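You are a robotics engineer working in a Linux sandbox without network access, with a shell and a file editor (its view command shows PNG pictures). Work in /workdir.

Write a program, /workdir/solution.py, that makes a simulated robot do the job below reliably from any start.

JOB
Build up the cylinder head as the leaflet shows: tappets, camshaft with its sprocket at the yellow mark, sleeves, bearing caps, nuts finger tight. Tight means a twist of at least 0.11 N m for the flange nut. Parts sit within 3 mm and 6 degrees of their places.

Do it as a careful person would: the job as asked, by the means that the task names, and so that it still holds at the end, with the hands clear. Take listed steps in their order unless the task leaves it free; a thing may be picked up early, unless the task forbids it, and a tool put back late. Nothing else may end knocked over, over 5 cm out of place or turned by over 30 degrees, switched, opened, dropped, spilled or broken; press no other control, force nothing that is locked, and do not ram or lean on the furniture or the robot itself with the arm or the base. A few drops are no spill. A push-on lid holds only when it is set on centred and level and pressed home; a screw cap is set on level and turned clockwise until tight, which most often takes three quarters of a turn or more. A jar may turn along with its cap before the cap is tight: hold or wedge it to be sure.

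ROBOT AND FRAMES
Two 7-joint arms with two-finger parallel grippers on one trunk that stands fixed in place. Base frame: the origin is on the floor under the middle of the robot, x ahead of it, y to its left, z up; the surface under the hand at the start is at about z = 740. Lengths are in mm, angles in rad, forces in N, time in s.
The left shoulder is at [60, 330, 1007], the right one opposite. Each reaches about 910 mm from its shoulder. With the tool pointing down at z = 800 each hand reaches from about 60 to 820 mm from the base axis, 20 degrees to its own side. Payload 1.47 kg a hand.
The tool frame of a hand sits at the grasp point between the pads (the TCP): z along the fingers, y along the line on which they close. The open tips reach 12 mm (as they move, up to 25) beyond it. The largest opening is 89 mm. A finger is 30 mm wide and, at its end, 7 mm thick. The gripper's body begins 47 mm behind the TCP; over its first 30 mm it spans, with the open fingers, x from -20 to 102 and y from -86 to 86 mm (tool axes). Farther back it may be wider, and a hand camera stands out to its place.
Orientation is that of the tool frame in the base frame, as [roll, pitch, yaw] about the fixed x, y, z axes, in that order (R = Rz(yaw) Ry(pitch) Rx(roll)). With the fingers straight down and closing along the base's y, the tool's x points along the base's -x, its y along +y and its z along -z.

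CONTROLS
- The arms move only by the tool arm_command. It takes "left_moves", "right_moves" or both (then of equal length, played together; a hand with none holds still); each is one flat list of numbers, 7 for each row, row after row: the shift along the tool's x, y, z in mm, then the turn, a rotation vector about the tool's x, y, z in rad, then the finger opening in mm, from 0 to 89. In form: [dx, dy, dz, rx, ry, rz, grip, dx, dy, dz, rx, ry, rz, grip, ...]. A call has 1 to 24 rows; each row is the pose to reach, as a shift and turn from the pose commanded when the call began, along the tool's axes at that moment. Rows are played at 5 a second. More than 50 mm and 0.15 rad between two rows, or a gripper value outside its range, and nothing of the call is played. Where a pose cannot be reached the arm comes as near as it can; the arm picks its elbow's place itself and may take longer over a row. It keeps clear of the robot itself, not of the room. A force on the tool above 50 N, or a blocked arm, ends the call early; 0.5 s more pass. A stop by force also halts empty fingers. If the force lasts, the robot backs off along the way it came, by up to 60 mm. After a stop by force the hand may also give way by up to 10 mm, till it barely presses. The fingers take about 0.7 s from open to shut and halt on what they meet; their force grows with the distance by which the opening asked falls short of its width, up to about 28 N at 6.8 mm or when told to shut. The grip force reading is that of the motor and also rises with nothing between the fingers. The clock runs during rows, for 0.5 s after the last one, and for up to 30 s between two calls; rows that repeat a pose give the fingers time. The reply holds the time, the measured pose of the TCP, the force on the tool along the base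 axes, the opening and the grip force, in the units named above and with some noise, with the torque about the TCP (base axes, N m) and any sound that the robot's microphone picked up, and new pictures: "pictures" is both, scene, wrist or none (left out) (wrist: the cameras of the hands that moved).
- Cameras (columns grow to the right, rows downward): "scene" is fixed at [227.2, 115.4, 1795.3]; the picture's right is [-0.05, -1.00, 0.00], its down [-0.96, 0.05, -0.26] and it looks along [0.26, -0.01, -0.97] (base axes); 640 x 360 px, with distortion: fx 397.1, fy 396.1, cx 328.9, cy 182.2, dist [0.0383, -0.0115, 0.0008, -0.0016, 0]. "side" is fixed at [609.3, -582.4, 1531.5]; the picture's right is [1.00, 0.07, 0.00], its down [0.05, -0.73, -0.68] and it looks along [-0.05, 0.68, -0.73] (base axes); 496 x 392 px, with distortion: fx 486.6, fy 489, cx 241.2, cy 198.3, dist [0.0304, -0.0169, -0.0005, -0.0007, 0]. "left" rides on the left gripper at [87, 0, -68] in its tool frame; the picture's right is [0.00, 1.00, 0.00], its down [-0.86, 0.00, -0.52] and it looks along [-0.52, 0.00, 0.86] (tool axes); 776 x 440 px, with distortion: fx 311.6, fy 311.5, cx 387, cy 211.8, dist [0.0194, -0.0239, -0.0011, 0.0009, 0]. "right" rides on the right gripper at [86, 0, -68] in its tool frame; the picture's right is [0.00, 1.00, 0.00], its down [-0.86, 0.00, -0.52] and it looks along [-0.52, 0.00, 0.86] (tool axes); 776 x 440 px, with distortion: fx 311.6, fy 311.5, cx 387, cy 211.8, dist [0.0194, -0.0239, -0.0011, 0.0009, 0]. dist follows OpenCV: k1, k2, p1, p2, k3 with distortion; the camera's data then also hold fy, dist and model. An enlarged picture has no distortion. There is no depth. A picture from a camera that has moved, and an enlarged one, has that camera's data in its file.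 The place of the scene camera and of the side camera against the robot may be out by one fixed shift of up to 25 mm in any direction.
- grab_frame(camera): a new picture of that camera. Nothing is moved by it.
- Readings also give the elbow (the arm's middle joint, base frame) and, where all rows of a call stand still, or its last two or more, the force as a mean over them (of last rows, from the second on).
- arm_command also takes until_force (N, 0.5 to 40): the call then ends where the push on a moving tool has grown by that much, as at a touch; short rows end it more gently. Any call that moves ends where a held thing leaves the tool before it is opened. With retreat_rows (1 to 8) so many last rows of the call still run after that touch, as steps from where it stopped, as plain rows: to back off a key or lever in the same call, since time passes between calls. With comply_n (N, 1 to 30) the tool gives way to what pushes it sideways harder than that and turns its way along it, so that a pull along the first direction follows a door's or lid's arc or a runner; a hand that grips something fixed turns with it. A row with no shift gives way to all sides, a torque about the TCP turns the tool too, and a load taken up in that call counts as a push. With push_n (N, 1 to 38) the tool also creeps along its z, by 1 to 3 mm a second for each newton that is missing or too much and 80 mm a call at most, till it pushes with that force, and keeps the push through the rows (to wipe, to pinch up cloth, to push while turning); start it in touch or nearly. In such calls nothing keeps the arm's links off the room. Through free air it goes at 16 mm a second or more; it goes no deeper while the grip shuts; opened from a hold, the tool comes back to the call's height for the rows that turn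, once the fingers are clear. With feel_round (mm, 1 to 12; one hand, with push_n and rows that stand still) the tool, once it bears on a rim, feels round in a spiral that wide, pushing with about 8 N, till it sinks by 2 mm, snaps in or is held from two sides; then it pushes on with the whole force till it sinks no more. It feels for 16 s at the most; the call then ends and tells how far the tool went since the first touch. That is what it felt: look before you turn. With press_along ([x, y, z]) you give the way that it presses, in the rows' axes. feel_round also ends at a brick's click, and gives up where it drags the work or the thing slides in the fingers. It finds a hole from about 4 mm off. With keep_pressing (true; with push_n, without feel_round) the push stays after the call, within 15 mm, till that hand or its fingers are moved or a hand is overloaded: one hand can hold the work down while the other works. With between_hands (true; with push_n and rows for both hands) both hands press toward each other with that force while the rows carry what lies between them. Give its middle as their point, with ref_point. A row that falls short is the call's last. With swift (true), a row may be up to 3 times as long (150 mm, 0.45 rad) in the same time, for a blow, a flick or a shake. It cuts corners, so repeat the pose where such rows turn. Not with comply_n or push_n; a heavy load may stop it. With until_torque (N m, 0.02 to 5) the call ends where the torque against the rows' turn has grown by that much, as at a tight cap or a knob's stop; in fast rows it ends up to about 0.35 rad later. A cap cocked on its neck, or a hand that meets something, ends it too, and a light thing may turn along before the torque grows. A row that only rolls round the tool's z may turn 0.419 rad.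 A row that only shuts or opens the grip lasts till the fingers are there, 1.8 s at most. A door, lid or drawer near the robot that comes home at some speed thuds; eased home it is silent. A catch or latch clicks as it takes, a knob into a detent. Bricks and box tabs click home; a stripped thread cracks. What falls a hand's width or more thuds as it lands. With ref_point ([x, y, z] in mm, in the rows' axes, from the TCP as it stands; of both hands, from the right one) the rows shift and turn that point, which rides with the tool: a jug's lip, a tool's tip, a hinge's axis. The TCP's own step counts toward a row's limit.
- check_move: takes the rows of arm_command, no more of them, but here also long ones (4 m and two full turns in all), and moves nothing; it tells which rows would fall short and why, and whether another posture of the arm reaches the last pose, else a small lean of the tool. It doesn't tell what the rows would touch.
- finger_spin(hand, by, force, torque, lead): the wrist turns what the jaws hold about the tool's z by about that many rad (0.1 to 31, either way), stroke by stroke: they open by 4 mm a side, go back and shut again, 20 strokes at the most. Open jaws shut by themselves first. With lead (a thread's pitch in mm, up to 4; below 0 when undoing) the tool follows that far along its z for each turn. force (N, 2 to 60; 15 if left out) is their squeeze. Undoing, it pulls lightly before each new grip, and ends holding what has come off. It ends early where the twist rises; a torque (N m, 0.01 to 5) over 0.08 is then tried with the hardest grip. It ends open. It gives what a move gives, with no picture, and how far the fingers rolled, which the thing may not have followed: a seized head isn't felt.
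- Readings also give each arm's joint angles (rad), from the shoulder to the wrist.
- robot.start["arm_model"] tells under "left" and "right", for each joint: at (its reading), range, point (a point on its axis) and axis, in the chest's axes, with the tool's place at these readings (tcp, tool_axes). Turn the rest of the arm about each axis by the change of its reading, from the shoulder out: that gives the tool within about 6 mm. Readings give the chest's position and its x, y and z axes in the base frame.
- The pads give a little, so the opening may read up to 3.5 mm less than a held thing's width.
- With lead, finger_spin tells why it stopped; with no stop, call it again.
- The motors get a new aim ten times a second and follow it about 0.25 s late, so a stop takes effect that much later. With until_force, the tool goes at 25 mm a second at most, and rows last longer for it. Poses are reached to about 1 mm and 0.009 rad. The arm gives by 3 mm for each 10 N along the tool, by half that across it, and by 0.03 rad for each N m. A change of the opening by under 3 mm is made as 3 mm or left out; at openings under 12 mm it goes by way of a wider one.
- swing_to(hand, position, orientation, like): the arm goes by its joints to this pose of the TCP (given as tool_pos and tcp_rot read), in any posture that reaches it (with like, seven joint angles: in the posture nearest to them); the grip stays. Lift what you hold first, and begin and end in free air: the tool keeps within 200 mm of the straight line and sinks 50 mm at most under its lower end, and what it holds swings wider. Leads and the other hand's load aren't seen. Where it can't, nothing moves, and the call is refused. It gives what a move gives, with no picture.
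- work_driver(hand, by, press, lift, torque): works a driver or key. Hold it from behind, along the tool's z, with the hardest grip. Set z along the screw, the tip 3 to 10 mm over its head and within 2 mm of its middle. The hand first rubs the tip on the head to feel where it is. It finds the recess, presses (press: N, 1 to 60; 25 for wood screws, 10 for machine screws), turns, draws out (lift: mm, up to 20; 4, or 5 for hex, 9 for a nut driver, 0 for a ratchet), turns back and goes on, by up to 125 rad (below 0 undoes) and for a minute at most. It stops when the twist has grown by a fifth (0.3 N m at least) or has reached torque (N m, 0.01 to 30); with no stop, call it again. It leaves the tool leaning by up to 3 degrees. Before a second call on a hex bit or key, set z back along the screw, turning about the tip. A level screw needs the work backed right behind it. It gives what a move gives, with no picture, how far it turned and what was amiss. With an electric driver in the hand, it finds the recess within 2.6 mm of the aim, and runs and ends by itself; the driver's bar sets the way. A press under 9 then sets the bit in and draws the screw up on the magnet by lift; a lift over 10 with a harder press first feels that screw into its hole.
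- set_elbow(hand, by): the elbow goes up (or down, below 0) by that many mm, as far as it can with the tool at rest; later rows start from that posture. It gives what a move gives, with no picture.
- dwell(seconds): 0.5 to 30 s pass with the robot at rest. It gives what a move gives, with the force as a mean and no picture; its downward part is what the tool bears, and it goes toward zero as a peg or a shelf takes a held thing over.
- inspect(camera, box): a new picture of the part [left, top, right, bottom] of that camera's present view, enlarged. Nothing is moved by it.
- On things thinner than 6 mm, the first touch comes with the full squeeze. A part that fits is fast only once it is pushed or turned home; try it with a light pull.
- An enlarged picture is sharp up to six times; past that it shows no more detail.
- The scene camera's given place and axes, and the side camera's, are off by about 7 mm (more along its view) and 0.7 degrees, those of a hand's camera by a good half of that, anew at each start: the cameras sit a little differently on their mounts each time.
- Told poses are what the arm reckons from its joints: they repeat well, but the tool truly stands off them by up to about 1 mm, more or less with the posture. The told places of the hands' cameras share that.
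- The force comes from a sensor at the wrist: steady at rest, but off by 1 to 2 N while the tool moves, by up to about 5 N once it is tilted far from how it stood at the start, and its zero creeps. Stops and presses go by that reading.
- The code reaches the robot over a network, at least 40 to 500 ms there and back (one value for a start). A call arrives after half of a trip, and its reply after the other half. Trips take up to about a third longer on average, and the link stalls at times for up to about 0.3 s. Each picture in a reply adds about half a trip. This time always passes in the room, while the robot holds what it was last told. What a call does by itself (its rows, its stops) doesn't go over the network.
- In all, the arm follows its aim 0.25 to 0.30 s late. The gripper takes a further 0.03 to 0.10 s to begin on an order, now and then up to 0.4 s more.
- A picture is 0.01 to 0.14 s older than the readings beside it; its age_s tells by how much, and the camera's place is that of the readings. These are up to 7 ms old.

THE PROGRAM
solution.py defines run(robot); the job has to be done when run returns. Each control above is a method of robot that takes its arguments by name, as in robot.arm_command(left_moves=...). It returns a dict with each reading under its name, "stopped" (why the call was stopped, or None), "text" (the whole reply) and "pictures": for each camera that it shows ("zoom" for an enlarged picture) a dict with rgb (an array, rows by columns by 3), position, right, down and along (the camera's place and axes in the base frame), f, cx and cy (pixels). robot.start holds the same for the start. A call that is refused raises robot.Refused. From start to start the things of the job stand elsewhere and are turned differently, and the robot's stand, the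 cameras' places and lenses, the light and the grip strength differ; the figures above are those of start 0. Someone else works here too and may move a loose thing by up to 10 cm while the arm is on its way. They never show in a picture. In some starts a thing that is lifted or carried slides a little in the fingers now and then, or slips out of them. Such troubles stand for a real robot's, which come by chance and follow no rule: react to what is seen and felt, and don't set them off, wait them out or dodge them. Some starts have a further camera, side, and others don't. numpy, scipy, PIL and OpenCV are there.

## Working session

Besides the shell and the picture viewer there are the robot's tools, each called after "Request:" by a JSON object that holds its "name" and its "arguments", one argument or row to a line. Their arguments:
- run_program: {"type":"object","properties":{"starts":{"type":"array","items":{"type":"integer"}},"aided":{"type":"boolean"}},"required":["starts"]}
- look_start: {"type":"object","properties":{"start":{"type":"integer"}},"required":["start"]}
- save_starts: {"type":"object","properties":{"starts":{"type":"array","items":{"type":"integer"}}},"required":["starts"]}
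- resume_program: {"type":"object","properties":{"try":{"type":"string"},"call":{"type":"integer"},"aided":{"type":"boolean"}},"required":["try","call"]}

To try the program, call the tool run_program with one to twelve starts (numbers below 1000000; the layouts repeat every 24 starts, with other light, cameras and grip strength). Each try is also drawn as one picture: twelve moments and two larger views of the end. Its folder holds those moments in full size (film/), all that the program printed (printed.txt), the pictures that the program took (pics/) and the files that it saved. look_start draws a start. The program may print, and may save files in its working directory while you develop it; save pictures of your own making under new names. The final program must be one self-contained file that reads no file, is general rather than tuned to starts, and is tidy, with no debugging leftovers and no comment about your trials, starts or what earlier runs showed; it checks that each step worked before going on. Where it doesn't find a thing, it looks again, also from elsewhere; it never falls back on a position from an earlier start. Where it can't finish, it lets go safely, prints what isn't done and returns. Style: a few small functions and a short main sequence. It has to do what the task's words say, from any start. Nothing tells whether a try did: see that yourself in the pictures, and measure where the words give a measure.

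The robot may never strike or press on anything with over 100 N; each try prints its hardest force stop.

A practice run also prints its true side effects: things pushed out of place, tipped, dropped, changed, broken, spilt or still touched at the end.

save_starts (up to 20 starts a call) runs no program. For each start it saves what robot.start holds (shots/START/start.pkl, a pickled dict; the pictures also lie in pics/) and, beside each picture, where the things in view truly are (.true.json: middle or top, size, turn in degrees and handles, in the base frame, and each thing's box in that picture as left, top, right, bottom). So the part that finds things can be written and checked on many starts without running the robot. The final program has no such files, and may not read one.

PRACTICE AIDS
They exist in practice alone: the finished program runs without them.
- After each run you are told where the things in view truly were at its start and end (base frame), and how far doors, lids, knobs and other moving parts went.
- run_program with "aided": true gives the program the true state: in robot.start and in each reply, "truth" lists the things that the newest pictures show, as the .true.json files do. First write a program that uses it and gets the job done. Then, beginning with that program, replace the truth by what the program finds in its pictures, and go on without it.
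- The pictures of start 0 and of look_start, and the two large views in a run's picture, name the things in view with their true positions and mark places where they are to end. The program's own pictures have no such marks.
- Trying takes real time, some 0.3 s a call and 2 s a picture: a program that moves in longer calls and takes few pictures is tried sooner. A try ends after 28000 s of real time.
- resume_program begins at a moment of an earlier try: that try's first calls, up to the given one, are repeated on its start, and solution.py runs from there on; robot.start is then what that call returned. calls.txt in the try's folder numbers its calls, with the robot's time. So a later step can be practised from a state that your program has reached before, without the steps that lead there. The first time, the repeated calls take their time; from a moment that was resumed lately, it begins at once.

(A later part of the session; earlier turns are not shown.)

```bash
cd /workdir && cat src/b_vision.py src/c_hand.py
```

```text
# ---------------------------------------------------------------- vision

class View:
    """One picture of a hand camera. `told` is the camera's pose as reported, `pose` as corrected."""

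    def __init__(self, picture, correction):
        self.rgb = cv2.GaussianBlur(picture["rgb"].astype(np.float32), (0, 0), 0.8)
        self.told = frame(*picture["position"])
        self.told[:3, :3] = Rotation.from_matrix(np.c_[picture["right"], picture["down"], picture["along"]]).as_matrix()
        self.pose = self.told @ correction
        self.eye = self.pose[:3, 3]
        self.focal = np.array([picture["f"], picture.get("fy", picture["f"])])
        self.centre = np.array([picture["cx"], picture["cy"]])
        self.size = np.array(self.rgb.shape[1::-1])
        self.lens = np.zeros(5) if picture.get("dist") is None else picture["dist"]
        self.fingers = []

    def project(self, points, pose=None):
        local = apply(inv(self.pose if pose is None else pose), points)
        x, y = np.clip(local[:, :2] / np.maximum(local[:, 2:], 1.0), -1.5, 1.5).T
        k1, k2, p1, p2, k3 = self.lens
        r2 = x * x + y * y
        bulge = 1 + r2 * (k1 + r2 * (k2 + r2 * k3))
        bent = np.c_[x * bulge + 2 * p1 * x * y + p2 * (r2 + 2 * x * x), y * bulge + 2 * p2 * x * y + p1 * (r2 + 2 * y * y)]
        return bent * self.focal + self.centre

    def inside(self, pixels, margin=4):
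        return ((pixels > margin) & (pixels < self.size - 1 - margin)).all(-1)

    def pixel_size(self, point):
        return apply(inv(self.pose), point)[2] / self.focal[0]

    def colours(self, pixels):
        return np.stack([map_coordinates(self.rgb[..., c], [pixels[..., 1], pixels[..., 0]], order=1, mode="nearest")
                         for c in range(3)], -1)

    def from_above(self, centre, half, step):
        """The level square about `centre` as if seen from straight above (columns x, rows y)."""
        ticks = np.arange(-int(half / step), int(half / step) + 1) * step
        x, y = np.meshgrid(ticks, ticks)
        pixels = self.project(centre + np.c_[x.ravel(), y.ravel(), np.zeros(x.size)]).reshape(*x.shape, 2)
        blur = step / self.pixel_size(centre) / 2
        rgb = cv2.GaussianBlur(self.rgb, (0, 0), blur) if blur > 0.7 else self.rgb
        return cv2.remap(rgb, pixels.astype(np.float32), None, cv2.INTER_LINEAR), self.inside(pixels), ticks


def edge_field(rgb):
    """Edge directions as doubled-angle vectors, of length near 1 at a clear edge in brightness and colour."""
    total = 0
    for layer, contrast in (rgb.mean(2), 6.0), (rgb[..., 0] - rgb[..., 2], 6.0):
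        dx, dy = (cv2.Sobel(layer, cv2.CV_32F, *order) / 8 for order in ((1, 0), (0, 1)))
        total = total + np.array([dx * dx - dy * dy, 2 * dx * dy]) / (dx * dx + dy * dy + contrast ** 2) / 2
    return total


def search(view, shape, guess, half, turns=(0.0,), step=None, count=1, blockers=()):
    """Slide and turn the shape's edges over the picture, up to `half` from `guess`; the best poses."""
    centre = np.r_[shape.middle(guess)[:2], apply(guess, [[0, 0, 0], [0, 0, shape.face]])[:, 2].max()]
    radius = norm(shape.edges[:, :3] - [0, 0, shape.face], axis=1).max() * 1.2
    step = max(step or radius / 120, view.pixel_size(centre))
    rgb, valid, ticks = view.from_above(centre, half + radius, step)
    edges = edge_field(rgb) * cv2.erode(valid.astype(np.uint8), None)
    reach = int(radius / step)
    best, best_turn = np.full(valid.shape, -1.0), np.zeros(valid.shape)
    for turn in turns:
        points, directions = shape.visible(spun(guess, turn, centre), view.eye, blockers)
        start, end = (view.eye + (p - view.eye) * (centre[2] - view.eye[2]) / (p[:, 2:] - view.eye[2])
                      for p in (points, points + directions / 10))
        angle = 2 * np.arctan2(*(end - start)[:, 1::-1].T)
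        cells = np.clip(np.round((start - centre)[:, :2] / step).astype(int) + reach, 0, 2 * reach)
        score = np.zeros(valid.shape)
        for layer, weights in zip(edges, (-np.cos(angle), -np.sin(angle))):
            kernel = np.zeros((2 * reach + 1,) * 2, np.float32)
            np.add.at(kernel, (cells[:, 1], cells[:, 0]), weights / max(len(points), 1))
            score += cv2.filter2D(layer.astype(np.float32), -1, kernel, borderType=cv2.BORDER_CONSTANT)
        best_turn[score > best] = turn
        best = np.maximum(best, score)
    best[~valid | (np.maximum(*np.meshgrid(abs(ticks), abs(ticks))) > half)] = -1
    rows, columns = np.nonzero((best == maximum_filter(best, max(3, int(10 / step)))) & (best > 0.1))
    order = np.argsort(-best[rows, columns])[:count]
    return [frame(ticks[c], ticks[r]) @ spun(guess, best_turn[r, c], centre) for r, c in zip(rows[order], columns[order])]


def edge_offsets(view, pixels, normals, span):
    """How far along its normal the clearest near edge lies from each pixel; nan where there is none."""
    steps = np.arange(-span - 1, span + 1.01, 0.5)
    line = pixels[:, None] + normals[:, None] * steps[:, None]
    along = normals[:, None, ::-1] * [1, -1]
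    profile = np.mean([view.colours(line + k * along) for k in (-1.5, 0, 1.5)], 0)
    slope = norm(profile[:, 2:] - profile[:, :-2], axis=2)
    before, here, after = slope[:, :-2], slope[:, 1:-1], slope[:, 2:]
    peaks = (here >= before) & (here > after) & (here > 4.0)
    merit = peaks * here / (here + 12.0) * np.exp(-(steps[2:-2] / span) ** 2)
    pick = np.arange(len(pixels)), merit.argmax(1)
    exact = (before[pick] - after[pick]) / np.minimum(before[pick] - 2 * here[pick] + after[pick], -1e-6) / 4
    return np.where(peaks[pick], steps[2:-2][pick[1]] + exact, np.nan)


FREE = np.array([5, 5, 5, 0.1, 0.1, 0.1])   # how far a fit may shift (mm) and turn (rad) a shape


def refine(view, shape, guess, slack, span=1.5, blockers=(), axes=None):
    """Fit the shape's edges to the picture, with `slack` along and about `axes` (its own if left out).

    Gives the pose and the share of the edges that were found."""
    axes = guess if axes is None else axes
    twist, pixel = np.zeros(6), view.pixel_size(guess[:3, 3])
    points, directions = shape.visible(guess, view.eye, view.fingers + list(blockers))
    shown = view.inside(view.project(points)) & (norm(np.cross(directions, unit(points - view.eye)), axis=1) > 0.3)
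    points, directions = points[shown], directions[shown]
    if len(points) < 20:
        return guess, 0.0
    along = unit(view.project(points + directions / 10) - view.project(points))
    normals, local = along[:, ::-1] * [-1, 1], apply(inv(axes), points)

    def pixels_at(twist):
        return view.project(apply(axes @ from_twist(twist * slack), local))

    for width in np.geomspace(max(span / pixel, 2.5), 2.0, 5):
        pixels = pixels_at(twist)
        offsets = edge_offsets(view, pixels, normals, width)
        found = np.isfinite(offsets)
        jacobian = np.stack([((pixels_at(twist + d) - pixels) * normals).sum(1) / 0.01 for d in np.eye(6) * 0.01], 1)[found]
        change = np.zeros(6)
        for _ in range(5):
            weights = 0.2 / (1 + ((offsets[found] - jacobian @ change) / (width / 3)) ** 2)
            change = np.linalg.solve(jacobian.T * weights @ jacobian + np.eye(6), jacobian.T * weights @ offsets[found] - twist)
        twist += change
    offsets = edge_offsets(view, pixels_at(twist), normals, 3.0 + 0.3 / pixel)
    return axes @ from_twist(twist * slack) @ inv(axes) @ guess, float(np.mean(np.abs(offsets) < 0.7 + 0.15 / pixel))


# ---------------------------------------------------------------- the arms

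CLEAR, CRUISE = 918.0, 955.0   # TCP heights at which the fingers, and all that they may hold, are above the studs


def attitude(yaw, lean=0.0, roll=0.0):
    """Fingers down with the camera towards `yaw`, tips swung that way by `lean` and sideways by `roll`."""
    return frame(yaw=yaw, pitch=-lean, roll=np.pi + roll)


def angles_of(pose):
    """A tool's roll, pitch and yaw, counted from fingers straight down."""
    return np.array([np.arctan2(-pose[2, 1], -pose[2, 2]), np.arcsin(-pose[2, 0]), heading(pose)])


def line(start, goal, step):
    """Poses at most `step` apart on the straight way to `goal`."""
    turn = angles_of(goal) - angles_of(start)
    count = 1 + int(max(apart(start, goal) / step, norm(turn) / 0.13))
    return [frame(*start[:3, 3] + share * (goal - start)[:3, 3], *(angles_of(start) + share * turn)[::-1]) @ attitude(0)
            for share in np.arange(1, count + 1) / count]


class Hand:
    """One arm with its gripper and camera."""

    def __init__(self, robot, side):
        self.robot, self.side = robot, side
        self.note(robot.start)
        self.outward = 1 if side == "left" else -1
        self.shoulder = np.array(robot.start["chest position"]) + [60, 330 * self.outward, 0]
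        self.aim, self.grip = self.pose, 89.0   # what the arm and the fingers were last told
        self.correction = np.eye(4)
        self.lens = View(robot.start["pictures"][side], self.correction)
        self.mount = inv(self.pose) @ self.lens.told
        self.rest = frame(300, 400 * self.outward, 1120) @ attitude(0)
        self.head = None

    def reading(self, name):
        return np.array(self.reply[f"{self.side}_{name}"])

    def note(self, reply):
        self.reply = reply
        self.pose = frame(*self.reading("tool_pos"), *self.reading("tcp_rot")[::-1])
        self.gap = float(self.reading("finger_gap"))

    def bearing(self, pose):
        return np.arctan2(*(pose[:3, 3] - self.shoulder)[1::-1])

    def comfort(self, pose):
        """Room left (as mm) before the arm is stretched, folded up, straight in the wrist or wound up."""
        axis = pose[:3, 2]
        flange = pose[:3, 3] - 247 * axis - self.shoulder
        outward = unit(flange - axis * (flange @ axis))
        wrist = flange - 76 * outward
        span, level = norm(wrist), norm(wrist[:2])
        slope = np.arctan2(wrist[2], level) - np.arccos(np.clip((span ** 2 + 34700) / (702.4 * span), -1, 1)) - 0.22
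        forearm = np.r_[np.cos(slope) * wrist[:2] / level, np.sin(slope)]
        yaw = heading(pose)
        return min(644 - span, level - 200, 150 * (forearm @ outward - 0.3), 500 * (-0.45 - axis[2]),
                   100 * (2.5 - max(abs(yaw), abs(yaw - self.bearing(pose)))))

    def within_reach(self, pose):
        """The pose, moved towards or away from the shoulder as far as the arm needs."""
        way = np.r_[unit((pose[:3, 3] - self.shoulder)[:2]), 0]
        shifted = [frame(*way * by) @ pose for by in sorted(range(-300, 301, 5), key=abs)]
        return next((p for p in shifted if self.comfort(p) > 5), pose)

    def play(self, poses, grips=None, **options):
        """One row for each pose; tells whether the call was stopped."""
        back, grips = inv(self.aim), grips or [self.grip] * len(poses)
        rows = [float(v) for pose, grip in zip(poses, grips) for v in (*to_twist(back @ pose), grip)]
        self.note(self.robot.arm_command(**{f"{self.side}_moves": rows}, **options))
        stopped = self.reply["stopped"] is not None
        self.aim, self.grip = self.pose if stopped or "push_n" in options else poses[-1], grips[-1]
        return stopped

    def move(self, *goals, step=45.0):
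        """Go straight from pose to pose through free air."""
        path = [pose for start, goal in zip((self.aim, *goals), goals) for pose in line(start, goal, step)]
        for first in range(0, len(path), 24):
            if self.play(path[first:first + 24]):
                raise Trouble(f"the {self.side} arm was {self.reply['stopped']}")
        lag = to_twist(inv(self.aim) @ self.pose)
        self.aim = self.aim @ from_twist(lag if norm(lag[:3]) > 1.5 else 0.35 * lag)

    def feel(self, goal, force=6.0, step=2.5):
        """Go slowly to the pose; tells whether something was met on the way."""
        path = line(self.aim, goal, step)
        return any(self.play(path[first:first + 24], until_force=force) for first in range(0, len(path), 24))

    def feel_round(self):
        """Circle under a light push until what is held sinks into its seat."""
        self.play([self.aim] * 2, push_n=10.0, feel_round=3.0, press_along=(-self.aim[2, :3]).tolist())

    def bear_down(self, force, floor):
        """Push straight down in small steps, easing off any side load, but no lower than `floor`."""
        for _ in range(20):
            load = self.reading("wrist_force")
            step = frame(*0.25 * load[:2], -min(4.0, 0.6 * (force - load[2]) + 0.5))
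            if load[2] > force - 1 or self.pose[2, 3] < floor or self.play([step @ self.aim] * 2):
                return

    def set_grip(self, gap):
        self.play([self.aim], [np.clip(gap, 0.0, 89.0)])

    def settle(self, goal):
        """Go to the pose and take out what the arm falls short by."""
        self.move(goal, step=20.0)
        if apart(self.pose, goal) > 0.9:
            self.play([goal] * 2)
        if apart(self.pose, goal) > 3:
            raise Trouble(f"the {self.side} arm fell short")

    def way_up(self, pose):
        clear = raised(pose, max(0.0, CLEAR - pose[2, 3]))
        return [clear, self.within_reach(raised(clear, max(0.0, CRUISE - clear[2, 3])))]

    def travel(self, goal, step=45.0):
        """Go up, across and down to the pose."""
        self.move(*self.way_up(self.pose), *self.way_up(goal)[::-1], goal, step=step)

    def swing_to_rest(self):
        """Take a fresh posture, elbow up and wrist unwound."""
        swivel = -self.outward * float(self.bearing(self.rest))
        self.note(self.robot.swing_to(hand=self.side, position=self.rest[:3, 3].tolist(), orientation=[np.pi, 0.0, 0.0],
                                      like=[swivel, -0.7, 0.0, 2.2, 0.0, 1.6, swivel]))
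        self.aim = self.pose

    def park(self):
        if apart(self.pose, self.rest) > 10:
            self.travel(self.rest)
            self.swing_to_rest()

    def look(self, at=None, width=None):
        """A picture, enlarged to about `width` mm around the point `at` if that is given."""
        if at is None:
            picture = self.robot.grab_frame(camera=self.side)["pictures"][self.side]
        else:
            self.lens.pose = self.pose @ self.mount @ self.correction
            size = self.lens.size
            half = size * np.clip(width / self.lens.pixel_size(at) / size[0], 1 / 6, 0.9) / 2
            centre = np.clip(self.lens.project([at])[0], half, size - half)
            box = [int(v) for v in (*(centre - half), *(centre + half))]
            picture = self.robot.inspect(camera=self.side, box=box)["pictures"]["zoom"]
        view = View(picture, self.correction)
        self.pose = view.told @ inv(self.mount)
        view.fingers = [solid.moved(self.pose) for solid in finger_solids(self.gap)]
        return view

    def camera_over(self, point, height, yaw=0.0, lean=0.54):
        """The tool pose, within reach, that has the camera `height` above the point."""
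        turned = attitude(yaw, lean)
        return self.within_reach(frame(*point + [0, 0, height] - (turned @ self.mount)[:3, 3]) @ turned)


# ---------------------------------------------------------------- finding the head

def fit_head(hand, guess, play):
    """The head's pose as one enlarged picture shows it; `play` is how far off the guess may be."""
    view = hand.look(apply(guess, [0, 0, 100]), 360)
    starts = [pose for by in (-8, 0, 8) for pose in search(view, HEAD, raised(guess, by), play, np.radians([-2, -1, 0, 1, 2]))]
    fits = [refine(view, HEAD, refine(view, HEAD, pose, FREE, 3.0)[0], FREE) for pose in starts]
    return view, *max(fits + [(guess, 0.0)], key=lambda fit: fit[1])


def find_head(hand):
    for x, y in (520, 40), (400, 40), (560, 200), (400, 200):
        hand.move(hand.camera_over(np.array([x, y * hand.outward, BENCH]), 470))
        view = hand.look()
        for pose in search(view, HEAD, frame(x + 60, 0, BENCH, -QUARTER), 330, np.radians(np.arange(-30, 31, 2)), count=3):
            pose = search(view, HEAD, pose, 30, np.radians([-2, -1, 0, 1, 2]))[0]
            _, pose, score = fit_head(hand, pose, 20)
            if score > 0.5:
                return frame(*pose[:2, 3], BENCH, heading(pose))
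    raise Trouble("the cylinder head was not found")


def calibrate(hand, guess):
    """See the head from several sides; find where it stands and how the camera really sits on the hand."""
    sightings = []
    for turn, lean, ahead in (0.0, 0.1, 60), (-1.1, 0.5, 0), (0.0, 0.7, -40), (1.1, 0.5, 0):
        yaw = hand.bearing(guess) * 0.7 + turn
        hand.move(hand.camera_over(apply(guess, [0, ahead, 0]), 370, yaw, lean))
        view, pose, score = fit_head(hand, guess, 20)
        if score > 0.5:
            points = HEAD.visible(pose, view.eye, view.fingers)[0][::5]
            points = points[view.inside(view.project(points))]
            sightings.append((view, apply(inv(pose), points), view.project(points), view.pixel_size(pose[:3, 3])))
    if len(sightings) < 3:
        raise Trouble(f"the {hand.side} camera did not see the head well")

    def misfit(values):
        head, correction = guess @ frame(*values[:4]), from_twist(values[4:])
        errors = [(view.project(apply(head, points), view.told @ correction) - pixels).ravel() * size / np.sqrt(len(points))
                  for view, points, pixels, size in sightings]
        return np.concatenate(errors + [[(head[2, 3] - BENCH) * 0.3], values[4:7] * 0.03, values[7:] * 20])

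    values = least_squares(misfit, np.zeros(10), x_scale=[1, 1, 1, 0.01, 1, 1, 1, 0.01, 0.01, 0.01]).x
    hand.head, hand.correction = guess @ frame(*values[:4]), from_twist(values[4:])
```

```bash
cd /workdir && cat src/d_parts.py
```

```text
# ---------------------------------------------------------------- finding the loose parts

SMALL_PARTS = [SMALL_TAPPET, LARGE_TAPPET, SLEEVE, CAP, NUT]
TILTS = [frame(pitch=tilt) for tilt in np.radians(range(-150, 181, 30))] + [frame(roll=-1.83), frame(roll=1.83)]   # how a fallen part may lie
LOOKOUTS = [(-140, -230), (-240, 0), (0, -70), (140, -230), (240, 0)]   # in the head's frame
FARTHER_LOOKOUTS = [(300, -160), (100, 120), (0, -300), (-300, -160), (-100, 120)]
CAMSHAFT_REST = [block(-75, 75, -28, 28, -34, -26)] + [block(x - 8, x + 8, -28, 28, -34, 0) for x in TOWERS]


class Cell:
    """The two hands and all that is known about the bench. Mounted parts are in the head's frame."""

    def __init__(self, robot):
        self.hands = [Hand(robot, side) for side in ("left", "right")]
        self.head, self.loose, self.mounted, self.rest = None, [], [], []
        self.found, self.views = [], {}   # the parts as first seen on the bench, and a picture from each lookout

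    def note(self, part):
        self.loose.append(part)
        self.found.append(part)

    def misses(self, shape):
        return sum(part.shape is shape for part in self.loose + self.mounted) < sum(seat.shape is shape for seat in SEATS)

    def built(self, head):
        return [solid for part in self.mounted for solid in part.shape.placed(head @ part.pose)]

    def solids(self, without=None):
        loose = [solid for part in self.loose if part is not without for solid in part.solids]
        return HEAD.placed(self.head) + self.built(self.head) + self.rest + loose

    def clear_for(self, hand):
        for other in self.hands:
            if other is not hand:
                other.park()
        return hand


def unlike_wood(rgb, valid):
    """Which cells show bare wood, and which differ clearly from the wood around them."""
    warmth = np.log((rgb[..., 0] + 5) / (rgb[..., 2] + 5))
    warm = valid & (warmth > 0.2)
    usual = np.median(warmth[warm])
    wood = (valid & (abs(warmth - usual) < 0.55 * usual) & (rgb[..., 0] > 0.5 * np.median(rgb[warm, 0]))).astype(np.float32)
    ground = cv2.GaussianBlur(rgb * wood[..., None], (0, 0), 10) / (cv2.GaussianBlur(wood, (0, 0), 10)[..., None] + 1e-6)
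    ratio = np.log((rgb + 10) / (ground + 10))
    return wood > 0, valid & ((abs(ratio).max(2) > 0.5) | (abs(ratio[..., 0] - ratio[..., 2]) > 0.55 * usual))


def islands(odd, wood):
    """The boxes of the small odd patches that have mostly wood around them."""
    patches, _ = label(cv2.morphologyEx(odd.astype(np.uint8), cv2.MORPH_CLOSE, None))
    for number, box in enumerate(find_objects(patches), 1):
        patch = (patches == number).astype(np.uint8)
        if patch.sum() > 20 and all(0 < side.start and side.stop < min(len(odd), side.start + 80) for side in box):
            shore = cv2.dilate(patch, None, iterations=7) > cv2.dilate(patch, None, iterations=2)
            if wood[shore].mean() > 0.62:
                yield box


def is_brass(view, pose):
    wall = apply(pose, np.vstack([ring(5.2, z)[:, :3] for z in (11, 16)]))
    red, _, blue = view.colours(view.project(wall)).T + 5
    return np.median(red / blue) > 1.6


def locate(view, shape, guess, play, turns=(0.0,), count=1, blockers=()):
    """Fits of a part that rests near `guess`, as (pose, score), the best first."""
    poses = search(view, shape, guess, play, turns, count=count, blockers=view.fingers) + [guess] * (count == 1)
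    poses += [pose @ frame(yaw=np.pi) for pose in poses if shape is CAP]
    slack = np.array([5, 5, 0, 0, 0, 0 if len(shape.turns) == 1 and abs(guess[2, 2]) > 0.9 else 0.2])
    fits = [refine(view, shape, pose, slack, blockers=blockers, axes=frame(*shape.middle(pose))) for pose in poses]
    return sorted(fits, key=lambda fit: -fit[1])


def identify(hand, cell, point, size):
    """Enlarge a spot on the bench and note the parts that stand there."""
    view, fits = hand.look(point, 2 * size + 70), []
    for shape in (shape for shape in SMALL_PARTS if shape is not CAP or size > 50):
        for pose, score in locate(view, shape, frame(*point[:2], BENCH), size / 2 + 8, shape.turns, 2):
            if score > 0.5 and (shape not in (NUT, SLEEVE) or is_brass(view, pose) == (shape is SLEEVE)):
                fits.append((score ** 2 * len(shape.visible(pose, view.eye)[0]), Part(shape, pose)))
    for _, part in sorted(fits, key=lambda fit: -fit[0]):
        if distance_to(cell.solids())(part.middle[None])[0] > 5:
            cell.note(part)


class Overhead:
    """A picture redrawn as a map of the bench around a point, with the cells that show wood and those that do not."""

    def __init__(self, view, around, half):
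        self.view, self.half, self.centre = view, half, np.r_[around[:2], BENCH + 10]
        self.rgb, self.valid, self.ticks = view.from_above(self.centre, half, 1.5)
        self.valid &= ~self.covered(view.fingers, 4)
        self.wood, self.odd = unlike_wood(self.rgb, self.valid)

    def covered(self, solids, margin=0):
        """Which cells the solids hide."""
        eye, mask = self.view.eye, np.zeros(self.rgb.shape[:2], np.uint8)
        for solid in solids:
            rays = solid.skin(1000) - eye
            points = eye + rays * (self.centre[2] - eye[2]) / np.minimum(rays[:, 2:], -5)
            cells = np.round(((points - self.centre)[:, :2] - self.ticks[0]) / 1.5).astype(np.int32)
            cv2.fillConvexPoly(mask, cv2.convexHull(cells), 1)
        return cv2.dilate(mask, np.ones((1 + 2 * int(margin / 1.5),) * 2, np.uint8)) > 0

    def shows_gone(self, part):
        place = self.covered(part.solids)
        return (place.sum() > 50 and norm(part.middle - self.centre) < self.half - 40
                and self.valid[place].mean() > 0.9 and self.odd[place].mean() < 0.1)

    def differs_from(self, earlier):
        """Which cells have another brightness or colour than in an earlier picture from the same place."""
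        rgb, valid, _ = earlier.from_above(self.centre, self.half, 1.5)
        new, old = (np.log(image + 20) @ np.float32([[0.3, 1.5], [0.4, 0], [0.3, -1.5]]) for image in (self.rgb, rgb))
        old += np.median((new - old)[self.wood & valid], axis=0)
        return valid & (np.maximum(new - cv2.dilate(old, None), cv2.erode(old, None) - new).max(2) > 0.25)


def take_stock(hand, cell, overhead):
    """Forget the parts that have gone from this map, and add those that stand alone on the bare bench."""
    cell.loose = [part for part in cell.loose if not overhead.shows_gone(part)]
    known, ticks = overhead.covered(cell.solids(), 6), overhead.ticks
    for rows, columns in islands(overhead.odd & ~known, overhead.wood & ~known):
        size = max(np.ptp(ticks[rows]), np.ptp(ticks[columns]))
        identify(hand, cell, overhead.centre + [ticks[columns].mean(), ticks[rows].mean(), 0], size)


def find_camshaft(hand, cell, view):
    guess = frame(*view.eye[:2], BENCH + 34, heading(cell.head))
    for pose in search(view, CAMSHAFT, guess, 220, CAMSHAFT.turns, 2.0, 2, view.fingers):
        near = hand.look(pose[:3, 3], 380)
        for pose, score in locate(near, CAMSHAFT, pose, 25, np.radians([-2, -1, 0, 1, 2])):
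            if score > 0.4:
                cell.note(Part(CAMSHAFT, pose))
                cell.rest = [solid.moved(pose) for solid in CAMSHAFT_REST]
                return


def vantage(cell, eyes, best_lean):
    """The hand, made ready, and its poses that bring the camera nearest to these points, looking down."""
    options = []
    for hand, yaw, lean in itertools.product(cell.hands, (0, -0.6, 0.6, -1.2, 1.2), (0.3, 0.54)):
        poses = [hand.camera_over(np.array(eye), 0, yaw, lean) for eye in eyes]
        off = norm([(pose @ hand.mount)[:3, 3] - eye for pose, eye in zip(poses, eyes)])
        options.append((off + 20 * abs(yaw) + 60 * abs(lean - best_lean) + 10 * abs(hand.bearing(poses[0])), hand, poses))
    _, hand, poses = min(options, key=lambda option: option[0])
    cell.clear_for(hand).grip = 15.0
    return hand, poses


def look_down(cell, lookout):
    hand, poses = vantage(cell, [apply(cell.head, [*lookout, 340])], 0.54)
    hand.travel(poses[0])
    view = hand.look()
    return hand, Overhead(view, view.eye, 300)


def survey(cell, lookouts=LOOKOUTS):
    """Note the parts that stand on the bench, and keep the pictures to compare with."""
    for lookout in lookouts:
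        hand, overhead = look_down(cell, lookout)
        cell.views[lookout] = overhead.view
        if cell.misses(CAMSHAFT):
            find_camshaft(hand, cell, overhead.view)
        take_stock(hand, cell, overhead)


# ---------------------------------------------------------------- finding a part that has fallen or been moved

def new_spots(cell, overhead, earlier, shape):
    """The points where something of about this size has appeared, the clearest first."""
    changed = overhead.differs_from(earlier) | overhead.covered([part.solids[0] for part in cell.found if part.shape is shape])
    new = changed & overhead.odd & ~overhead.covered(cell.built(cell.head) + [s for part in cell.loose for s in part.solids], 2)
    share = cv2.GaussianBlur(new.astype(np.float32), (0, 0), shape.face / 4)
    rows, columns = np.nonzero((share == maximum_filter(share, 25)) & (share > 0.35))
    solid, eye = distance_to(cell.solids()), overhead.view.eye
    for k in np.argsort(-share[rows, columns])[:4]:
        ray = np.linspace(eye, overhead.centre + [overhead.ticks[columns[k]], overhead.ticks[rows[k]], 0], 120)
        hits = np.flatnonzero(solid(ray) < 0)
        yield ray[hits[0] - 4 if len(hits) else -1]


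def changes(cell, shape):
    """Such points as seen from one lookout after another."""
    for lookout in LOOKOUTS:
        _, overhead = look_down(cell, lookout)
        cell.loose = [part for part in cell.loose if not overhead.shows_gone(part)]
        yield from new_spots(cell, overhead, cell.views[lookout], shape)


def fit_in_both(views, shape, pose, around):
    """Move a pose from the first picture along its line of sight until it suits the second too and rests on something.

    Gives the pose and its score."""
    sight, room = unit(shape.middle(pose) - views[0].eye), distance_to(around)

    def fit(view, start, slack, span):
        axes = frame(*shape.middle(start), np.arctan2(sight[1], sight[0]), np.arccos(sight[2]))
        found, score = refine(view, shape, start, np.array(slack), span, around, axes)
        return found, score - 0.015 * max(0, abs(room(apply(found, shape.edges[:, :3])).min()) - 2)

    pose, _ = max((fit(views[1], frame(*sight * by) @ pose, [0.5, 0.5, 4, 0.1, 0.1, 0.03], 2.0) for by in range(-30, 31, 5)),
                  key=lambda result: result[1])
    first = fit(views[0], pose, [2, 2, 0.1, 0.1, 0.1, 0.1], 1.5)
    second = fit(views[1], first[0], [0.5, 0.5, 3, 0.02, 0.02, 0.01], 1.0)
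    return second[0], (first[1] + second[1]) / 2


def examine(cell, shape, point):
    """See a spot from two sides; the best fit of the part there, however it may lie, as (pose, score)."""
    views, fits = [], []
    around = within(80, point, cell.solids())
    hand, poses = vantage(cell, [[*(point + side * cell.head[:3, 0])[:2], BENCH + 320] for side in (-55, 55)], 0.3)
    for pose in poses:
        hand.travel(pose)
        views.append(hand.look(point, 140))
    for tilt, pair in itertools.product(TILTS, (views, views[::-1])):
        turns = shape.turns if abs(tilt[2, 2]) > 0.9 else ALL_ROUND[:18]
        for pose, score in locate(pair[0], shape, frame(*point - shape.middle(tilt)) @ tilt, 22, turns, 2, around):
            pose, score = fit_in_both(pair, shape, pose, around) if score > 0.33 else (pose, score)
            DEBUG("    ident", shape.name, shape.middle(pose).round(), pose[:3, 2].round(1), "%.2f" % score) if score > 0.45 else 0
            if score > 0.5 and distance_to(around)(shape.middle(pose)[None])[0] > 2:
                fits.append((pose, score))
    return max(fits, key=lambda fit: (fit[1] - 0.4) * sum(len(shape.visible(fit[0], view.eye, around)[0]) for view in views),
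               default=(None, 0.0))


def search_for(cell, shape, hints=()):
    """If such a part is missing, look at the hinted points, then wherever something has changed, then farther out."""
    pose, score = None, 0.0
    for point in itertools.chain(hints, changes(cell, shape)) if cell.misses(shape) and shape in SMALL_PARTS else ():
        pose, score = max((pose, score), examine(cell, shape, point), key=lambda fit: fit[1])
        if score > 0.68:
            break
    if score:
        cell.loose.append(Part(shape, pose))
    for lookout in FARTHER_LOOKOUTS:
        if cell.misses(shape):
            survey(cell, [lookout])
```

```bash
cd /workdir && cat src/e_plan.py src/g_main.py src/zdebug.txt
```

```text
# ---------------------------------------------------------------- choosing how to hold a part

LEANS = np.radians([-22, -12, 0, 8, 15, 20, 25, 30, 35, 41])
FINELY = np.radians(np.arange(0, 360, 5))
STROKE = np.pi / 3   # a nut is turned on by one flat at a time


@dataclass
class Grasp:
    pose: np.ndarray   # of the tool, in the part's frame
    width: float
    cost: float


@dataclass
class Handling:
    """How a kind of part is held, and how it goes onto its seat."""
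    grasps: list
    pick_turns: list     # turns about the upright that leave the part the same
    seat_turns: list     # the same for its seat
    entry: float         # height above the seat at which it first meets the head
    drops: list          # heights above the seat at which it may be let go
    presses: list        # ways to set the finger tips on its top


def pinch(width, height, along, lean, yaw=0.0, cost=0.0):
    """The grasp that has the point `along` the edge of the finger tips at `height` on the part's axis."""
    return Grasp(frame(z=height) @ attitude(yaw, lean) @ frame(-along, 0, -tip_length(width)), width, cost + 12 * abs(lean - 0.15))


def pinches(width, height, along, yaws=(0.0,), cost=0.0, rise=0.0):
    """Such grasps at every lean; the more the tool leans, the more `along` and `rise` count."""
    return [pinch(width, height + rise * abs(np.sin(lean)), along * np.clip(lean / 0.3, -1, 1), lean, yaw, cost)
            for yaw in yaws for lean in LEANS]


def tappet_grasps(width):
    return pinches(width, 17, -3) + pinches(width, 18, 8, cost=3) + pinches(width, 17, -9, cost=3) + pinches(width, 21, 8, cost=12)


def lobe_grasps():
    """Across the lobe that is nearest to the camshaft's balance point, leaning round the shaft."""
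    grasps, lobe = [], lobe_outline(0, np.radians(26))[:, :3]
    for yaw, lean in itertools.product((0, np.pi), LEANS):
        tool = frame(18, roll=lean) @ attitude(yaw)
        across = lobe @ tool[:3, 1]
        width = np.ptp(across)
        grasps.append(Grasp(tool @ frame(0, across.min() + width / 2, 14 - tip_length(width)), width, 12 * abs(lean - 0.15)))
    return grasps


def presses(height, width=0, alongs=(-13,)):
    """With the lowest corner of the shut fingers, or with their edges on both sides of a stud."""
    return [pinch(width, height, along, lean, cost=80 * lean) for lean in LEANS[LEANS >= 0] for along in alongs]


HANDLING = {
    SMALL_TAPPET: Handling(tappet_grasps(28), ALL_ROUND, FINELY, 20, [2, 5, 8, 10], presses(28)),
    LARGE_TAPPET: Handling(tappet_grasps(33), ALL_ROUND, FINELY, 20, [2, 5, 8, 10], presses(28)),
    CAMSHAFT: Handling(lobe_grasps(), [0], [0], 16, [0], []),
    SLEEVE: Handling(pinches(12, 7, -8), ALL_ROUND, ALL_ROUND, 35, [8, 12, 16, 20], presses(16, 9, (-7, 0, 7))),
    CAP: Handling(pinches(19.7, 13, 0, (QUARTER, -QUARTER)) + pinches(71.7, 8, -4, (0, np.pi), 15),
                  [0], [0], 30, [0, 2, 4, 6], presses(20)),
    NUT: Handling(pinches(13, 5, -10, rise=4), np.arange(6) * STROKE, ALL_ROUND, 8, [0], []),
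}


@lru_cache
def gripper_points(shut, wide):
    """Points on the fingers, as they sweep between two openings, and on the rest of the gripper."""
    fingers = [solid.skin(4.5) for solid in finger_solids(shut)[::4] + finger_solids(wide)]
    return np.vstack(fingers), np.vstack([solid.skin(10.0) for solid in body_solids(wide)])


def unmapped(cell, pose):
    """What lies farther out than the work and this pose: the leaflet slopes up behind, other things stand to the right."""
    x, y, _ = apply(inv(cell.head), pose[:3, 3])
    return [block(-900, 900, 0, 500, -500, 0).moved(cell.head @ frame(y=max(90, y + 25), roll=1.0)),
            block(max(300, x + 40), 900, 0, 500, 0, 200).moved(cell.head)]


def crowding_near(cell, pose, without):
    """A function that gives the cost of a tool pose near `pose`: infinite where the gripper would touch."""
    beyond, solids = distance_to(unmapped(cell, pose)), cell.solids(without)
    close, near = (distance_to(within(reach, pose[:3, 3], solids)) for reach in (75, 150))

    def crowding(tool, shut, wide):
        fingers, body = (apply(tool, points) for points in gripper_points(shut, wide))
        room = close(fingers).min() - 1
        room = min(room, near(body).min() - 4) if room > 0 else room
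        return np.inf if room < 0 else 15 * np.exp(-room / 2) + max(0, -beyond(body).min())

    return crowding


def strain(hand, tool):
    """A cost for working at this pose and coming down to it from above; infinite out of reach."""
    comfort = min(hand.comfort(tool), hand.comfort(raised(tool, CLEAR - tool[2, 3]))) if tool[2, 2] < -0.45 else -1
    twist = abs(heading(tool) - hand.bearing(tool))
    return np.inf if comfort < 0 else 20 * np.exp(-comfort / 15) + twist ** 2


def cheapest(options, extra):
    """Of (cost, choice) pairs, the one that is cheapest with the slowly computed `extra(choice)` added."""
    best = np.inf, None
    for cost, choice in sorted(options, key=lambda option: option[0]):
        if cost < best[0]:
            more, result = extra(choice)
            if cost + more < best[0]:
                best = cost + more, result
    return best


@dataclass
class Plan:
    hand: Hand
    part: Part
    grasp: Grasp
    start: np.ndarray   # the part's pose, turned so that the grasp fits it
    goal: np.ndarray    # the same where it is to go
    drop: float
    held: np.ndarray = None   # the part's pose in the tool's frame, once it is taken

    @property
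    def on_bench(self):
        return self.goal[2, 3] < BENCH + 40


def plan_move(cell, part, goal, handling):
    """The easiest way to carry the part to the pose `goal` in one grasp, as (cost, plan)."""
    sweep = np.linspace(0, -STROKE, 4) if part.shape is NUT and goal[2, 3] > BENCH + 40 else [0]
    here, there = crowding_near(cell, part.pose, part), crowding_near(cell, goal, part)

    def picking(hand, grasp):
        starts = [part.pose @ frame(yaw=turn) for turn in handling.pick_turns]
        return cheapest([(strain(hand, start @ grasp.pose), start) for start in starts],
                        lambda start: (here(start @ grasp.pose, grasp.width + 1, grasp.width + 11), start))

    def letting_go(grasp, seat):
        return cheapest([(drop / 2, drop) for drop in handling.drops], lambda drop: (max(
            there(raised(spun(seat, turn), drop) @ grasp.pose, grasp.width + 1, grasp.width + 7) for turn in sweep), (seat, drop)))

    def placing(hand, grasp):
        seats = [spun(goal, turn, part.shape.middle(goal)) for turn in handling.seat_turns]
        return cheapest([(max(strain(hand, spun(seat, turn) @ grasp.pose) for turn in sweep), seat) for seat in seats],
                        lambda seat: letting_go(grasp, seat))

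    def carrying(choice):
        first, start = picking(*choice)
        second, end = placing(*choice) if start is not None else (np.inf, None)
        return first + second, end and Plan(choice[0], part, choice[1], start, *end)

    return cheapest([(grasp.cost, (hand, grasp)) for hand in cell.hands for grasp in handling.grasps], carrying)


def free_places(cell, part):
    """A roomy place before each end of the head. They lie between places where parts stood, and so on the bench."""
    places = np.array([(a.pose + b.pose)[:3, 3] / 2 for a, b in itertools.combinations(cell.found, 2)])
    x, y, _ = apply(inv(cell.head), places).T
    costs = 0.1 * abs(x) + 0.4 * abs(y + 170) - np.minimum(distance_to(cell.solids(part))(places + [0, 0, 10]), 70)
    return [places[np.argmin(costs + 1000 * (x * side < 0))] for side in (-1, 1)]


def plan_stopover(cell, part, goal):
    """The easiest first leg by way of a free place on the bench, where the part can be taken anew, as (cost, plan)."""
    handling = HANDLING[part.shape]
    turns = (0, -1, 1) if part.shape is CAP else (0,)
    stops = [frame(*place, heading(goal) + turn) for place in free_places(cell, part) for turn in turns]
    return cheapest([(plan_move(cell, Part(part.shape, stop), goal, handling)[0], stop) for stop in stops],
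                    lambda stop: plan_move(cell, part, stop, replace(handling, drops=[0])))


def all_grasps(shape):
    """Across the part in each of its directions and from all sides; a nut is taken by its flange."""
    bites = [(0, 10), (-8, 7), (8, 7), (0, 4), (-12, 3), (12, 3), (0, 1.5), (-16, 4), (16, 4), (0, -3)]   # the last need flat faces
    for axes in [frame(roll=QUARTER), frame(), frame(yaw=QUARTER)][:2 + (len(shape.turns) > 1)]:
        width, ends = np.ptp(shape.edges[:, :3] @ axes[:3, 1]), axes[2, 1] > 0.5
        middle = frame(z=1.5 if shape is NUT and not ends else shape.face / 2) @ axes
        for lean, yaw in itertools.product(np.radians(range(-3, 357, 15)), (0, np.pi)):
            for cost, (along, depth) in enumerate(bites if ends else bites[:7]):
                yield Grasp(middle @ attitude(yaw, lean) @ frame(-along, 0, depth - tip_length(width)), width, 2.0 * cost)


def plan_righting(cell, part):
    """Stand a fallen or hemmed-in part up on a free place or, failing that, lay it there on its side or as it is."""
    side = frame(roll=1.83) if part.shape is NUT else frame(pitch=QUARTER)
    for rest in frame(), side, inv(side), frame(pitch=np.pi):
        grasps = [grasp for grasp in all_grasps(part.shape) if (rest @ grasp.pose)[2, 2] < -0.5]
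        handling = replace(HANDLING[part.shape], grasps=grasps, seat_turns=ALL_ROUND[::2], drops=[0, 4, 8, 12])
        _, plan = cheapest([(norm(place - part.middle) / 20, place) for place in free_places(cell, part)],
                           lambda place: plan_move(cell, part, part.shape.laid(rest, place), handling))
        if plan:
            return plan


def plan_clearing(cell, goal):
    """Move away a part that would be hard to get at under the camshaft's sprocket."""
    overhang = distance_to(CAMSHAFT.placed(goal))
    for part in cell.loose:
        if part.shape is not CAMSHAFT and overhang(np.array([[*part.middle[:2], goal[2, 3]]]))[0] < 60:
            return plan_stopover(cell, part, frame(*part.pose[:3, 3]) @ frame(-150))[1]


def choose(cell, seat):
    """The next move that brings a part to this seat or nearer to it."""
    search_for(cell, seat.shape)
    goal, parts = cell.head @ seat.pose, [part for part in cell.loose if part.shape is seat.shape]
    strays = [part for part in parts if not part.upright or part.pose[2, 3] > BENCH + 40]
    plan = plan_righting(cell, strays[0]) if strays else plan_clearing(cell, goal) if seat.shape is CAMSHAFT else None
    parts = [part for part in parts if part.upright]
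    if parts and not plan:
        cost, plan = cheapest([(apart(part.pose, goal) / 50, part) for part in parts],
                              lambda part: plan_move(cell, part, goal, HANDLING[seat.shape]))
        if cost > 60 and seat.shape is not CAMSHAFT:
            _, plan = cheapest([(cost, None)] + [(15, part) for part in parts],
                               lambda part: plan_stopover(cell, part, goal) if part else (0, plan))
            plan = plan or plan_righting(cell, parts[0])
    if not plan:
        raise Trouble(f"no {seat.shape.name} was found where it can be taken")
    return plan


def plan_way(cell, plan, goal):
    """The straight way to the tool pose `goal`, rising no more than the held part and the gripper need to pass."""
    width, start = plan.grasp.width, plan.hand.aim
    points = np.vstack([*gripper_points(width, width), *(solid.skin(6.0) for solid in plan.part.shape.placed(plan.held))])
    room = distance_to(cell.solids() + unmapped(cell, plan.start) + [post(3000, 0, BENCH + 28)])
    way, height = [], min(start[2, 3], goal[2, 3])
    for pose in [start] + line(start, goal, 14.0):
        while height < CRUISE and room(apply(raised(pose, height - pose[2, 3]), points)).min() < 8:
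            height += 4
        way[-1:] = [raised(step, height - step[2, 3]) for step in way[-1:] + [pose]]
    return way


def plan_press(cell, seat):
    """The easiest way to set the finger tips on the seated part: a hand, and a grasp in the head's frame."""
    crowding = crowding_near(cell, cell.head @ seat.pose, None)
    grasps = [Grasp(seat.pose @ frame(yaw=turn) @ press.pose, press.width, press.cost)
              for press in HANDLING[seat.shape].presses for turn in ALL_ROUND]
    options = [(grasp.cost + strain(hand, cell.head @ grasp.pose), (hand, grasp)) for hand in cell.hands for grasp in grasps]
    choice = cheapest(options, lambda c: (crowding(cell.head @ c[1].pose, c[1].width * 1.4, c[1].width * 2), c))[1]
    if not choice:
        raise Trouble(f"the {seat.shape.name} cannot be pressed home")
    return choice

# ---------------------------------------------------------------- the job

def get_ready(cell):
    for hand in cell.hands:
        hand.swing_to_rest()
    cell.head = find_head(cell.hands[1])
    for hand in cell.hands[::-1]:
        calibrate(cell.clear_for(hand), cell.head)
    cell.head = cell.hands[0].head


def withdraw(hand):
    """Put down what is still held, right below, and take the hand away."""
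    if hand.gap > hand.grip + 3:
        hand.feel(raised(hand.aim, BENCH + 20 - hand.aim[2, 3]), 4.0)
    hand.set_grip(hand.gap + 7)
    hand.park()


def run(robot):
    cell = Cell(robot)
    try:
        get_ready(cell)
        survey(cell)
        for seat in SEATS:
            mount(cell, seat)
            if seat.shape is CAMSHAFT:
                survey(cell)
    except (Trouble, robot.Refused) as trouble:
        print(f"Stopped: {trouble}. Not done:", ", ".join(seat.shape.name for seat in SEATS[len(cell.mounted):]))
    for hand in cell.hands:
        try:
            withdraw(hand)
        except (Trouble, robot.Refused) as trouble:
            print(f"The {hand.side} hand is not clear: {trouble}")

# ======== debug hooks ========
import pickle,time,sys,base64,traceback,os
np.set_printoptions(precision=2,suppress=True,linewidth=190)
LOG=open('log.txt','w');T0=time.time();CALLS=[0];NPIC=[0];ROBOT=[None]
def log(*a):print(f'[{CALLS[0]}]',*a,file=LOG,flush=True)
DEBUG=log
def tw(p):return to_twist(p)*[1,1,1,57.3,57.3,57.3]
class Counting:
    def __init__(s,r):s.r=r;s.start=r.start;s.Refused=r.Refused
    def __getattr__(s,n):
        f=getattr(s.r,n)
        def g(**k):
            r=f(**k);CALLS[0]+=1;s.last=r;return r
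        return g
_vi=View.__init__
def vi(self,picture,correction,fingers=()):
    _vi(self,picture,correction);self.fingers=list(fingers);self.picture=picture;self.correction=correction
View.__init__=vi
_refine=refine
SHOW={'see_held','see_head','see_seated','see_loose'}
def overlay(view,shape,pose,blockers,name):
    im=view.picture['rgb'][:,:,::-1].copy()
    for u in view.project(shape.visible(pose,view.eye,view.fingers+list(blockers))[0]):
        if abs(u).max()<2000:cv2.circle(im,(int(u[0]*16),int(u[1]*16)),14,(0,255,0),-1,cv2.LINE_AA,4)
    cv2.putText(im,name,(5,15),0,.5,(0,0,255),1);cv2.imwrite(name+'.jpg',im)
def refine(view,shape,guess,slack,span=1.5,blockers=(),axes=None):
    pose,score=_refine(view,shape,guess,slack,span,blockers,axes)
    f=sys._getframe(1);names=[f.f_code.co_name,f.f_back.f_code.co_name]
    who=next((n for n in names if n in SHOW),None)
    if who:
        a=guess if axes is None else axes
        log('  fit',who,shape.name,'d',tw(inv(a)@pose@inv(guess)@a),'score %.2f'%score)
        name='v%04d_%s'%(CALLS[0],who)
        if who=='see_held' or score>getattr(view,'best',-1):
            view.best=score;overlay(view,shape,pose,blockers,name)
            pickle.dump(dict(pic={k:v for k,v in view.picture.items() if k!='rgb'},corr=view.correction,fingers=[(s.pose,s.half,s.radius) for s in view.fingers],
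              blockers=[(s.pose,s.half,s.radius) for s in blockers],shape=shape.name,guess=getattr(view,'guess0',guess),pose=pose,axes=axes,png=cv2.imencode('.png',view.picture['rgb'])[1]),open(name+'.pkl','wb'))
        view.guess0=getattr(view,'guess0',guess)
    return pose,score
_play=Hand.play
def play(self,poses,grips=None,**o):
    r=_play(self,poses,grips,**o);who=sys._getframe(1).f_code.co_name
    if r or who not in('move','turn','grip_anew','set_grip'):log('  play',who,self.side[0],len(poses),'err',(self.pose-poses[-1])[:3,3],'z %.1f'%self.pose[2,3],'F',self.reading('wrist_force'),'T',self.reading('torque'),'gap',self.gap,(self.reply['stopped'] or '')[:75], 'SOUND '+self.reply['text'][self.reply['text'].find('sound'):][:80].replace('\n',' ') if 'sound' in self.reply['text'] else '')
    return r
Hand.play=play
def wrap(name,before=None,after=None):
    f=globals()[name]
    def g(*a,**k):
        if before:before(*a,**k)
        try:r=f(*a,**k)
        except Trouble as e:
            if not getattr(e,'told',0):log('TROUBLE in',name,e);print('TROUBLE',CALLS[0],name,e);e.told=1
            raise
        if after:after(r,*a,**k)
        return r
    globals()[name]=g
def ang(p):return np.degrees(angles_of(p)).round()
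wrap('pick',lambda c,p:log('PICK',p.part.shape.name,p.hand.side,'at',p.start[:2,3],ang(p.start@p.grasp.pose),'->',(inv(c.head)@p.goal)[:2,3].round(),ang(p.goal@p.grasp.pose),'drop',p.drop,'comfort %.0f %.0f'%(p.hand.comfort(p.start@p.grasp.pose),p.hand.comfort(p.goal@p.grasp.pose)),'t %.0f'%(time.time()-T0)))
wrap('insert',None,lambda r,c,p,*a:log('INSERTED joints',p.hand.reading('joint angles')))
wrap('press_home')
def truth(name):return [(t.get('centre'),t.get('tilt')) for t in getattr(ROBOT[0],'last',{}).get('truth',[]) if t['name'].endswith(name)]
wrap('set_down',lambda c,p:log('SETDOWN',p.goal[:3,3],'hand',p.hand.pose[:3,3],p.hand.gap,truth(p.part.shape.name)),lambda r,c,p:log('AFTER',truth(p.part.shape.name)))
wrap('choose')
wrap('see_seated',None,lambda r,*a:log('SEATED',np.round(r,2)))
wrap('calibrate',None,lambda r,h,g:log('CAL',h.side,h.head[:3,3],np.degrees(heading(h.head)).round(2),tw(h.correction)))
wrap('fit_head',None,lambda r,h,g,p:log('  fit_head',h.side,r[1][:3,3],np.degrees(heading(r[1])).round(2),round(r[2],2)))
wrap('take_stock',None,lambda r,h,c,*a:log('STOCK',[(p.shape.name[:3]+('' if p.upright else '~%.0f'%p.pose[2,2]),*p.middle[:2].astype(int).tolist()) for p in c.loose]))
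SH={s.name:s for s in(SMALL_TAPPET,LARGE_TAPPET,SLEEVE,CAP,NUT,CAMSHAFT)}
def checkpoint(cell):
    st=dict(call=CALLS[0],free=cell.free_places,head=cell.head,loose=[(p.shape.name,p.pose) for p in cell.loose],mounted=[(p.shape.name,p.pose) for p in cell.mounted],rest=[(s.pose,s.half,s.radius) for s in cell.rest],
      hands=[dict(head=h.head,correction=h.correction,mount=h.mount,grip=h.grip,lens={k:v for k,v in h.lens.picture.items() if k!='rgb'}) for h in cell.hands])
    pickle.dump(st,open('cp%02d.pkl'%len(cell.mounted),'wb'));log('CHECKPOINT',len(cell.mounted),'call',CALLS[0],'t %.0f'%(time.time()-T0))
wrap('get_ready',None,lambda r,c:checkpoint(c))
def after_mount(r,c,s):
    checkpoint(c)
    if len(c.mounted)>=STOP:raise SystemExit
wrap('mount',None,after_mount)
_run=run
def restore(robot):
    st=pickle.loads(base64.b64decode(RESUME));CALLS[0]=st['call']
    robot.start=dict(robot.start);robot.start['pictures']={s:dict(h['lens'],rgb=np.zeros((440,776,3),np.uint8)) for s,h in zip(('left','right'),st['hands'])}
    robot.start.setdefault('chest position',[0,0,1006.9])
    if 'left_tool_pos' not in robot.start or 'right_tool_pos' not in robot.start:
        r=robot.dwell(seconds=.5);robot.start.update({k:v for k,v in r.items() if k!='pictures'})
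    cell=Cell(robot);cell.head=st['head'];cell.free_places=st.get('free',[]);cell.loose=[Part(SH[n],p) for n,p in st['loose']];cell.mounted=[Part(SH[n],p) for n,p in st['mounted']];cell.rest=[Solid(*s) for s in st['rest']]
    for h,d in zip(cell.hands,st['hands']):h.head,h.correction,h.mount,h.grip=d['head'],d['correction'],d['mount'],d['grip']
    return cell

_move=Hand.move;RNG=np.random.default_rng()
def dropping_move(self,*goals,step=45.0):
    f=sys._getframe(2)
    if f.f_code.co_name=='insert' and sys._getframe(1).f_code.co_name=='travel':
        n=len(f.f_locals['cell'].mounted)
        if n in DROPS:
            DROPS.remove(n);path=[pose for start,goal in zip((self.aim,*goals),goals) for pose in line(start,goal,step)][:24]
            k=int(RNG.integers(2,len(path)-2));log('TESTDROP row',k,'of',len(path),path[k][:3,3]);print('TESTDROP',n,k,len(path))
            self.play(path[:k+2],[self.grip]*(k-1)+[self.gap+8]*3);self.set_grip(0);raise Trouble('test drop')
    return _move(self,*goals,step=step)
if DROPS:Hand.move=dropping_move
def run(robot):
    robot=ROBOT[0]=Counting(robot)
    try:
        if RESUME:
            cell=restore(robot)
            if 'experiment' in globals():return experiment(cell)
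            for seat in SEATS[len(cell.mounted):]:mount(cell,seat)
        else:_run(robot)
    except SystemExit:pass
    except Trouble:log(traceback.format_exc())
    print('real %.0f s'%(time.time()-T0))
```

```bash
cd /workdir && ls runs | tail -30 | tr '\n' ' '; cat w/lg.py; cat w/ed.py; for r in runs/027_start14 runs/028_start22 runs/028_start20; do echo $r; grep -h "fit see_seated" $r/log.txt | awk '{n=$1; s=$NF; name=$4; if(!(n in b)||s>b[n]){b[n]=s; nm[n]=name}} END{for(k in b) print k, nm[k], b[k]}' | sort -t'[' -k2 -n | tr '\n' ';'; echo; done
```

```text
020_start0 021_start0 022_start0 023_start0 024_start1 024_start10 024_start14 024_start2 024_start3 024_start4 024_start5 024_start7 025_start11 025_start18 025_start6 025_start8 026_start0 027_start14 028_start12 028_start20 028_start21 028_start22 029_start13 029_start15 029_start16 029_start17 029_start19 029_start23 029_start3 029_start9 #!/usr/bin/env python3
# lg.py run first last [all]
import sys,re
a,b=int(sys.argv[2]),int(sys.argv[3]);full=len(sys.argv)>4;last=set()
for l in open(f'/workdir/runs/{sys.argv[1]}/log.txt'):
    m=re.match(r'\[(\d+)\]',l);n=int(m[1]) if m else n
    if 'STOCK' in l:
        now=set(eval(l[l.find('STOCK')+6:]));l=f'[{n}] STOCK +{sorted(now-last)} -{sorted(last-now)}';last=now
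    if a<=n<=b and (full or not re.search('  fit|turn a|  play',l)):print(l.rstrip()[:210])
def sub(f,a,b,n=1):
    f='/workdir/src/'+f;s=open(f).read();assert s.count(a)==n,(f,a,s.count(a));open(f,'w').write(s.replace(a,b))

def cut(f,a,b,new):
    f='/workdir/src/'+f;s=open(f).read();i=s.index(a);j=s.index(b,i) if b else len(s);open(f,'w').write(s[:i]+new+s[j:])
runs/027_start14
[235] sleeve 0.88;[268] sleeve 0.88;[288] bearing 0.78;[307] bearing 0.86;[405] nut 0.60;[504] nut 0.61;[603] nut 0.64;[703] nut 0.60;
runs/028_start22
[72] small 0.97;[91] large 0.94;[110] small 0.84;[155] large 1.00;[176] large 0.75;[196] small 0.92;[218] small 0.61;[236] large 0.97;[253] large 0.87;[301] camshaft 0.55;[340] sleeve 0.96;[382] sleeve 0.91;[402] bearing 0.92;[434] bearing 0.90;
runs/028_start20
[75] small 0.85;[92] large 0.66;[110] small 0.75;[129] large 0.91;[147] small 0.87;[164] large 0.82;[182] camshaft 0.55;[214] sleeve 0.81;[247] sleeve 0.83;[267] bearing 0.76;[285] bearing 0.73;[496] nut 0.41;[634] nut 0.61;[769] nut 0.47;
```

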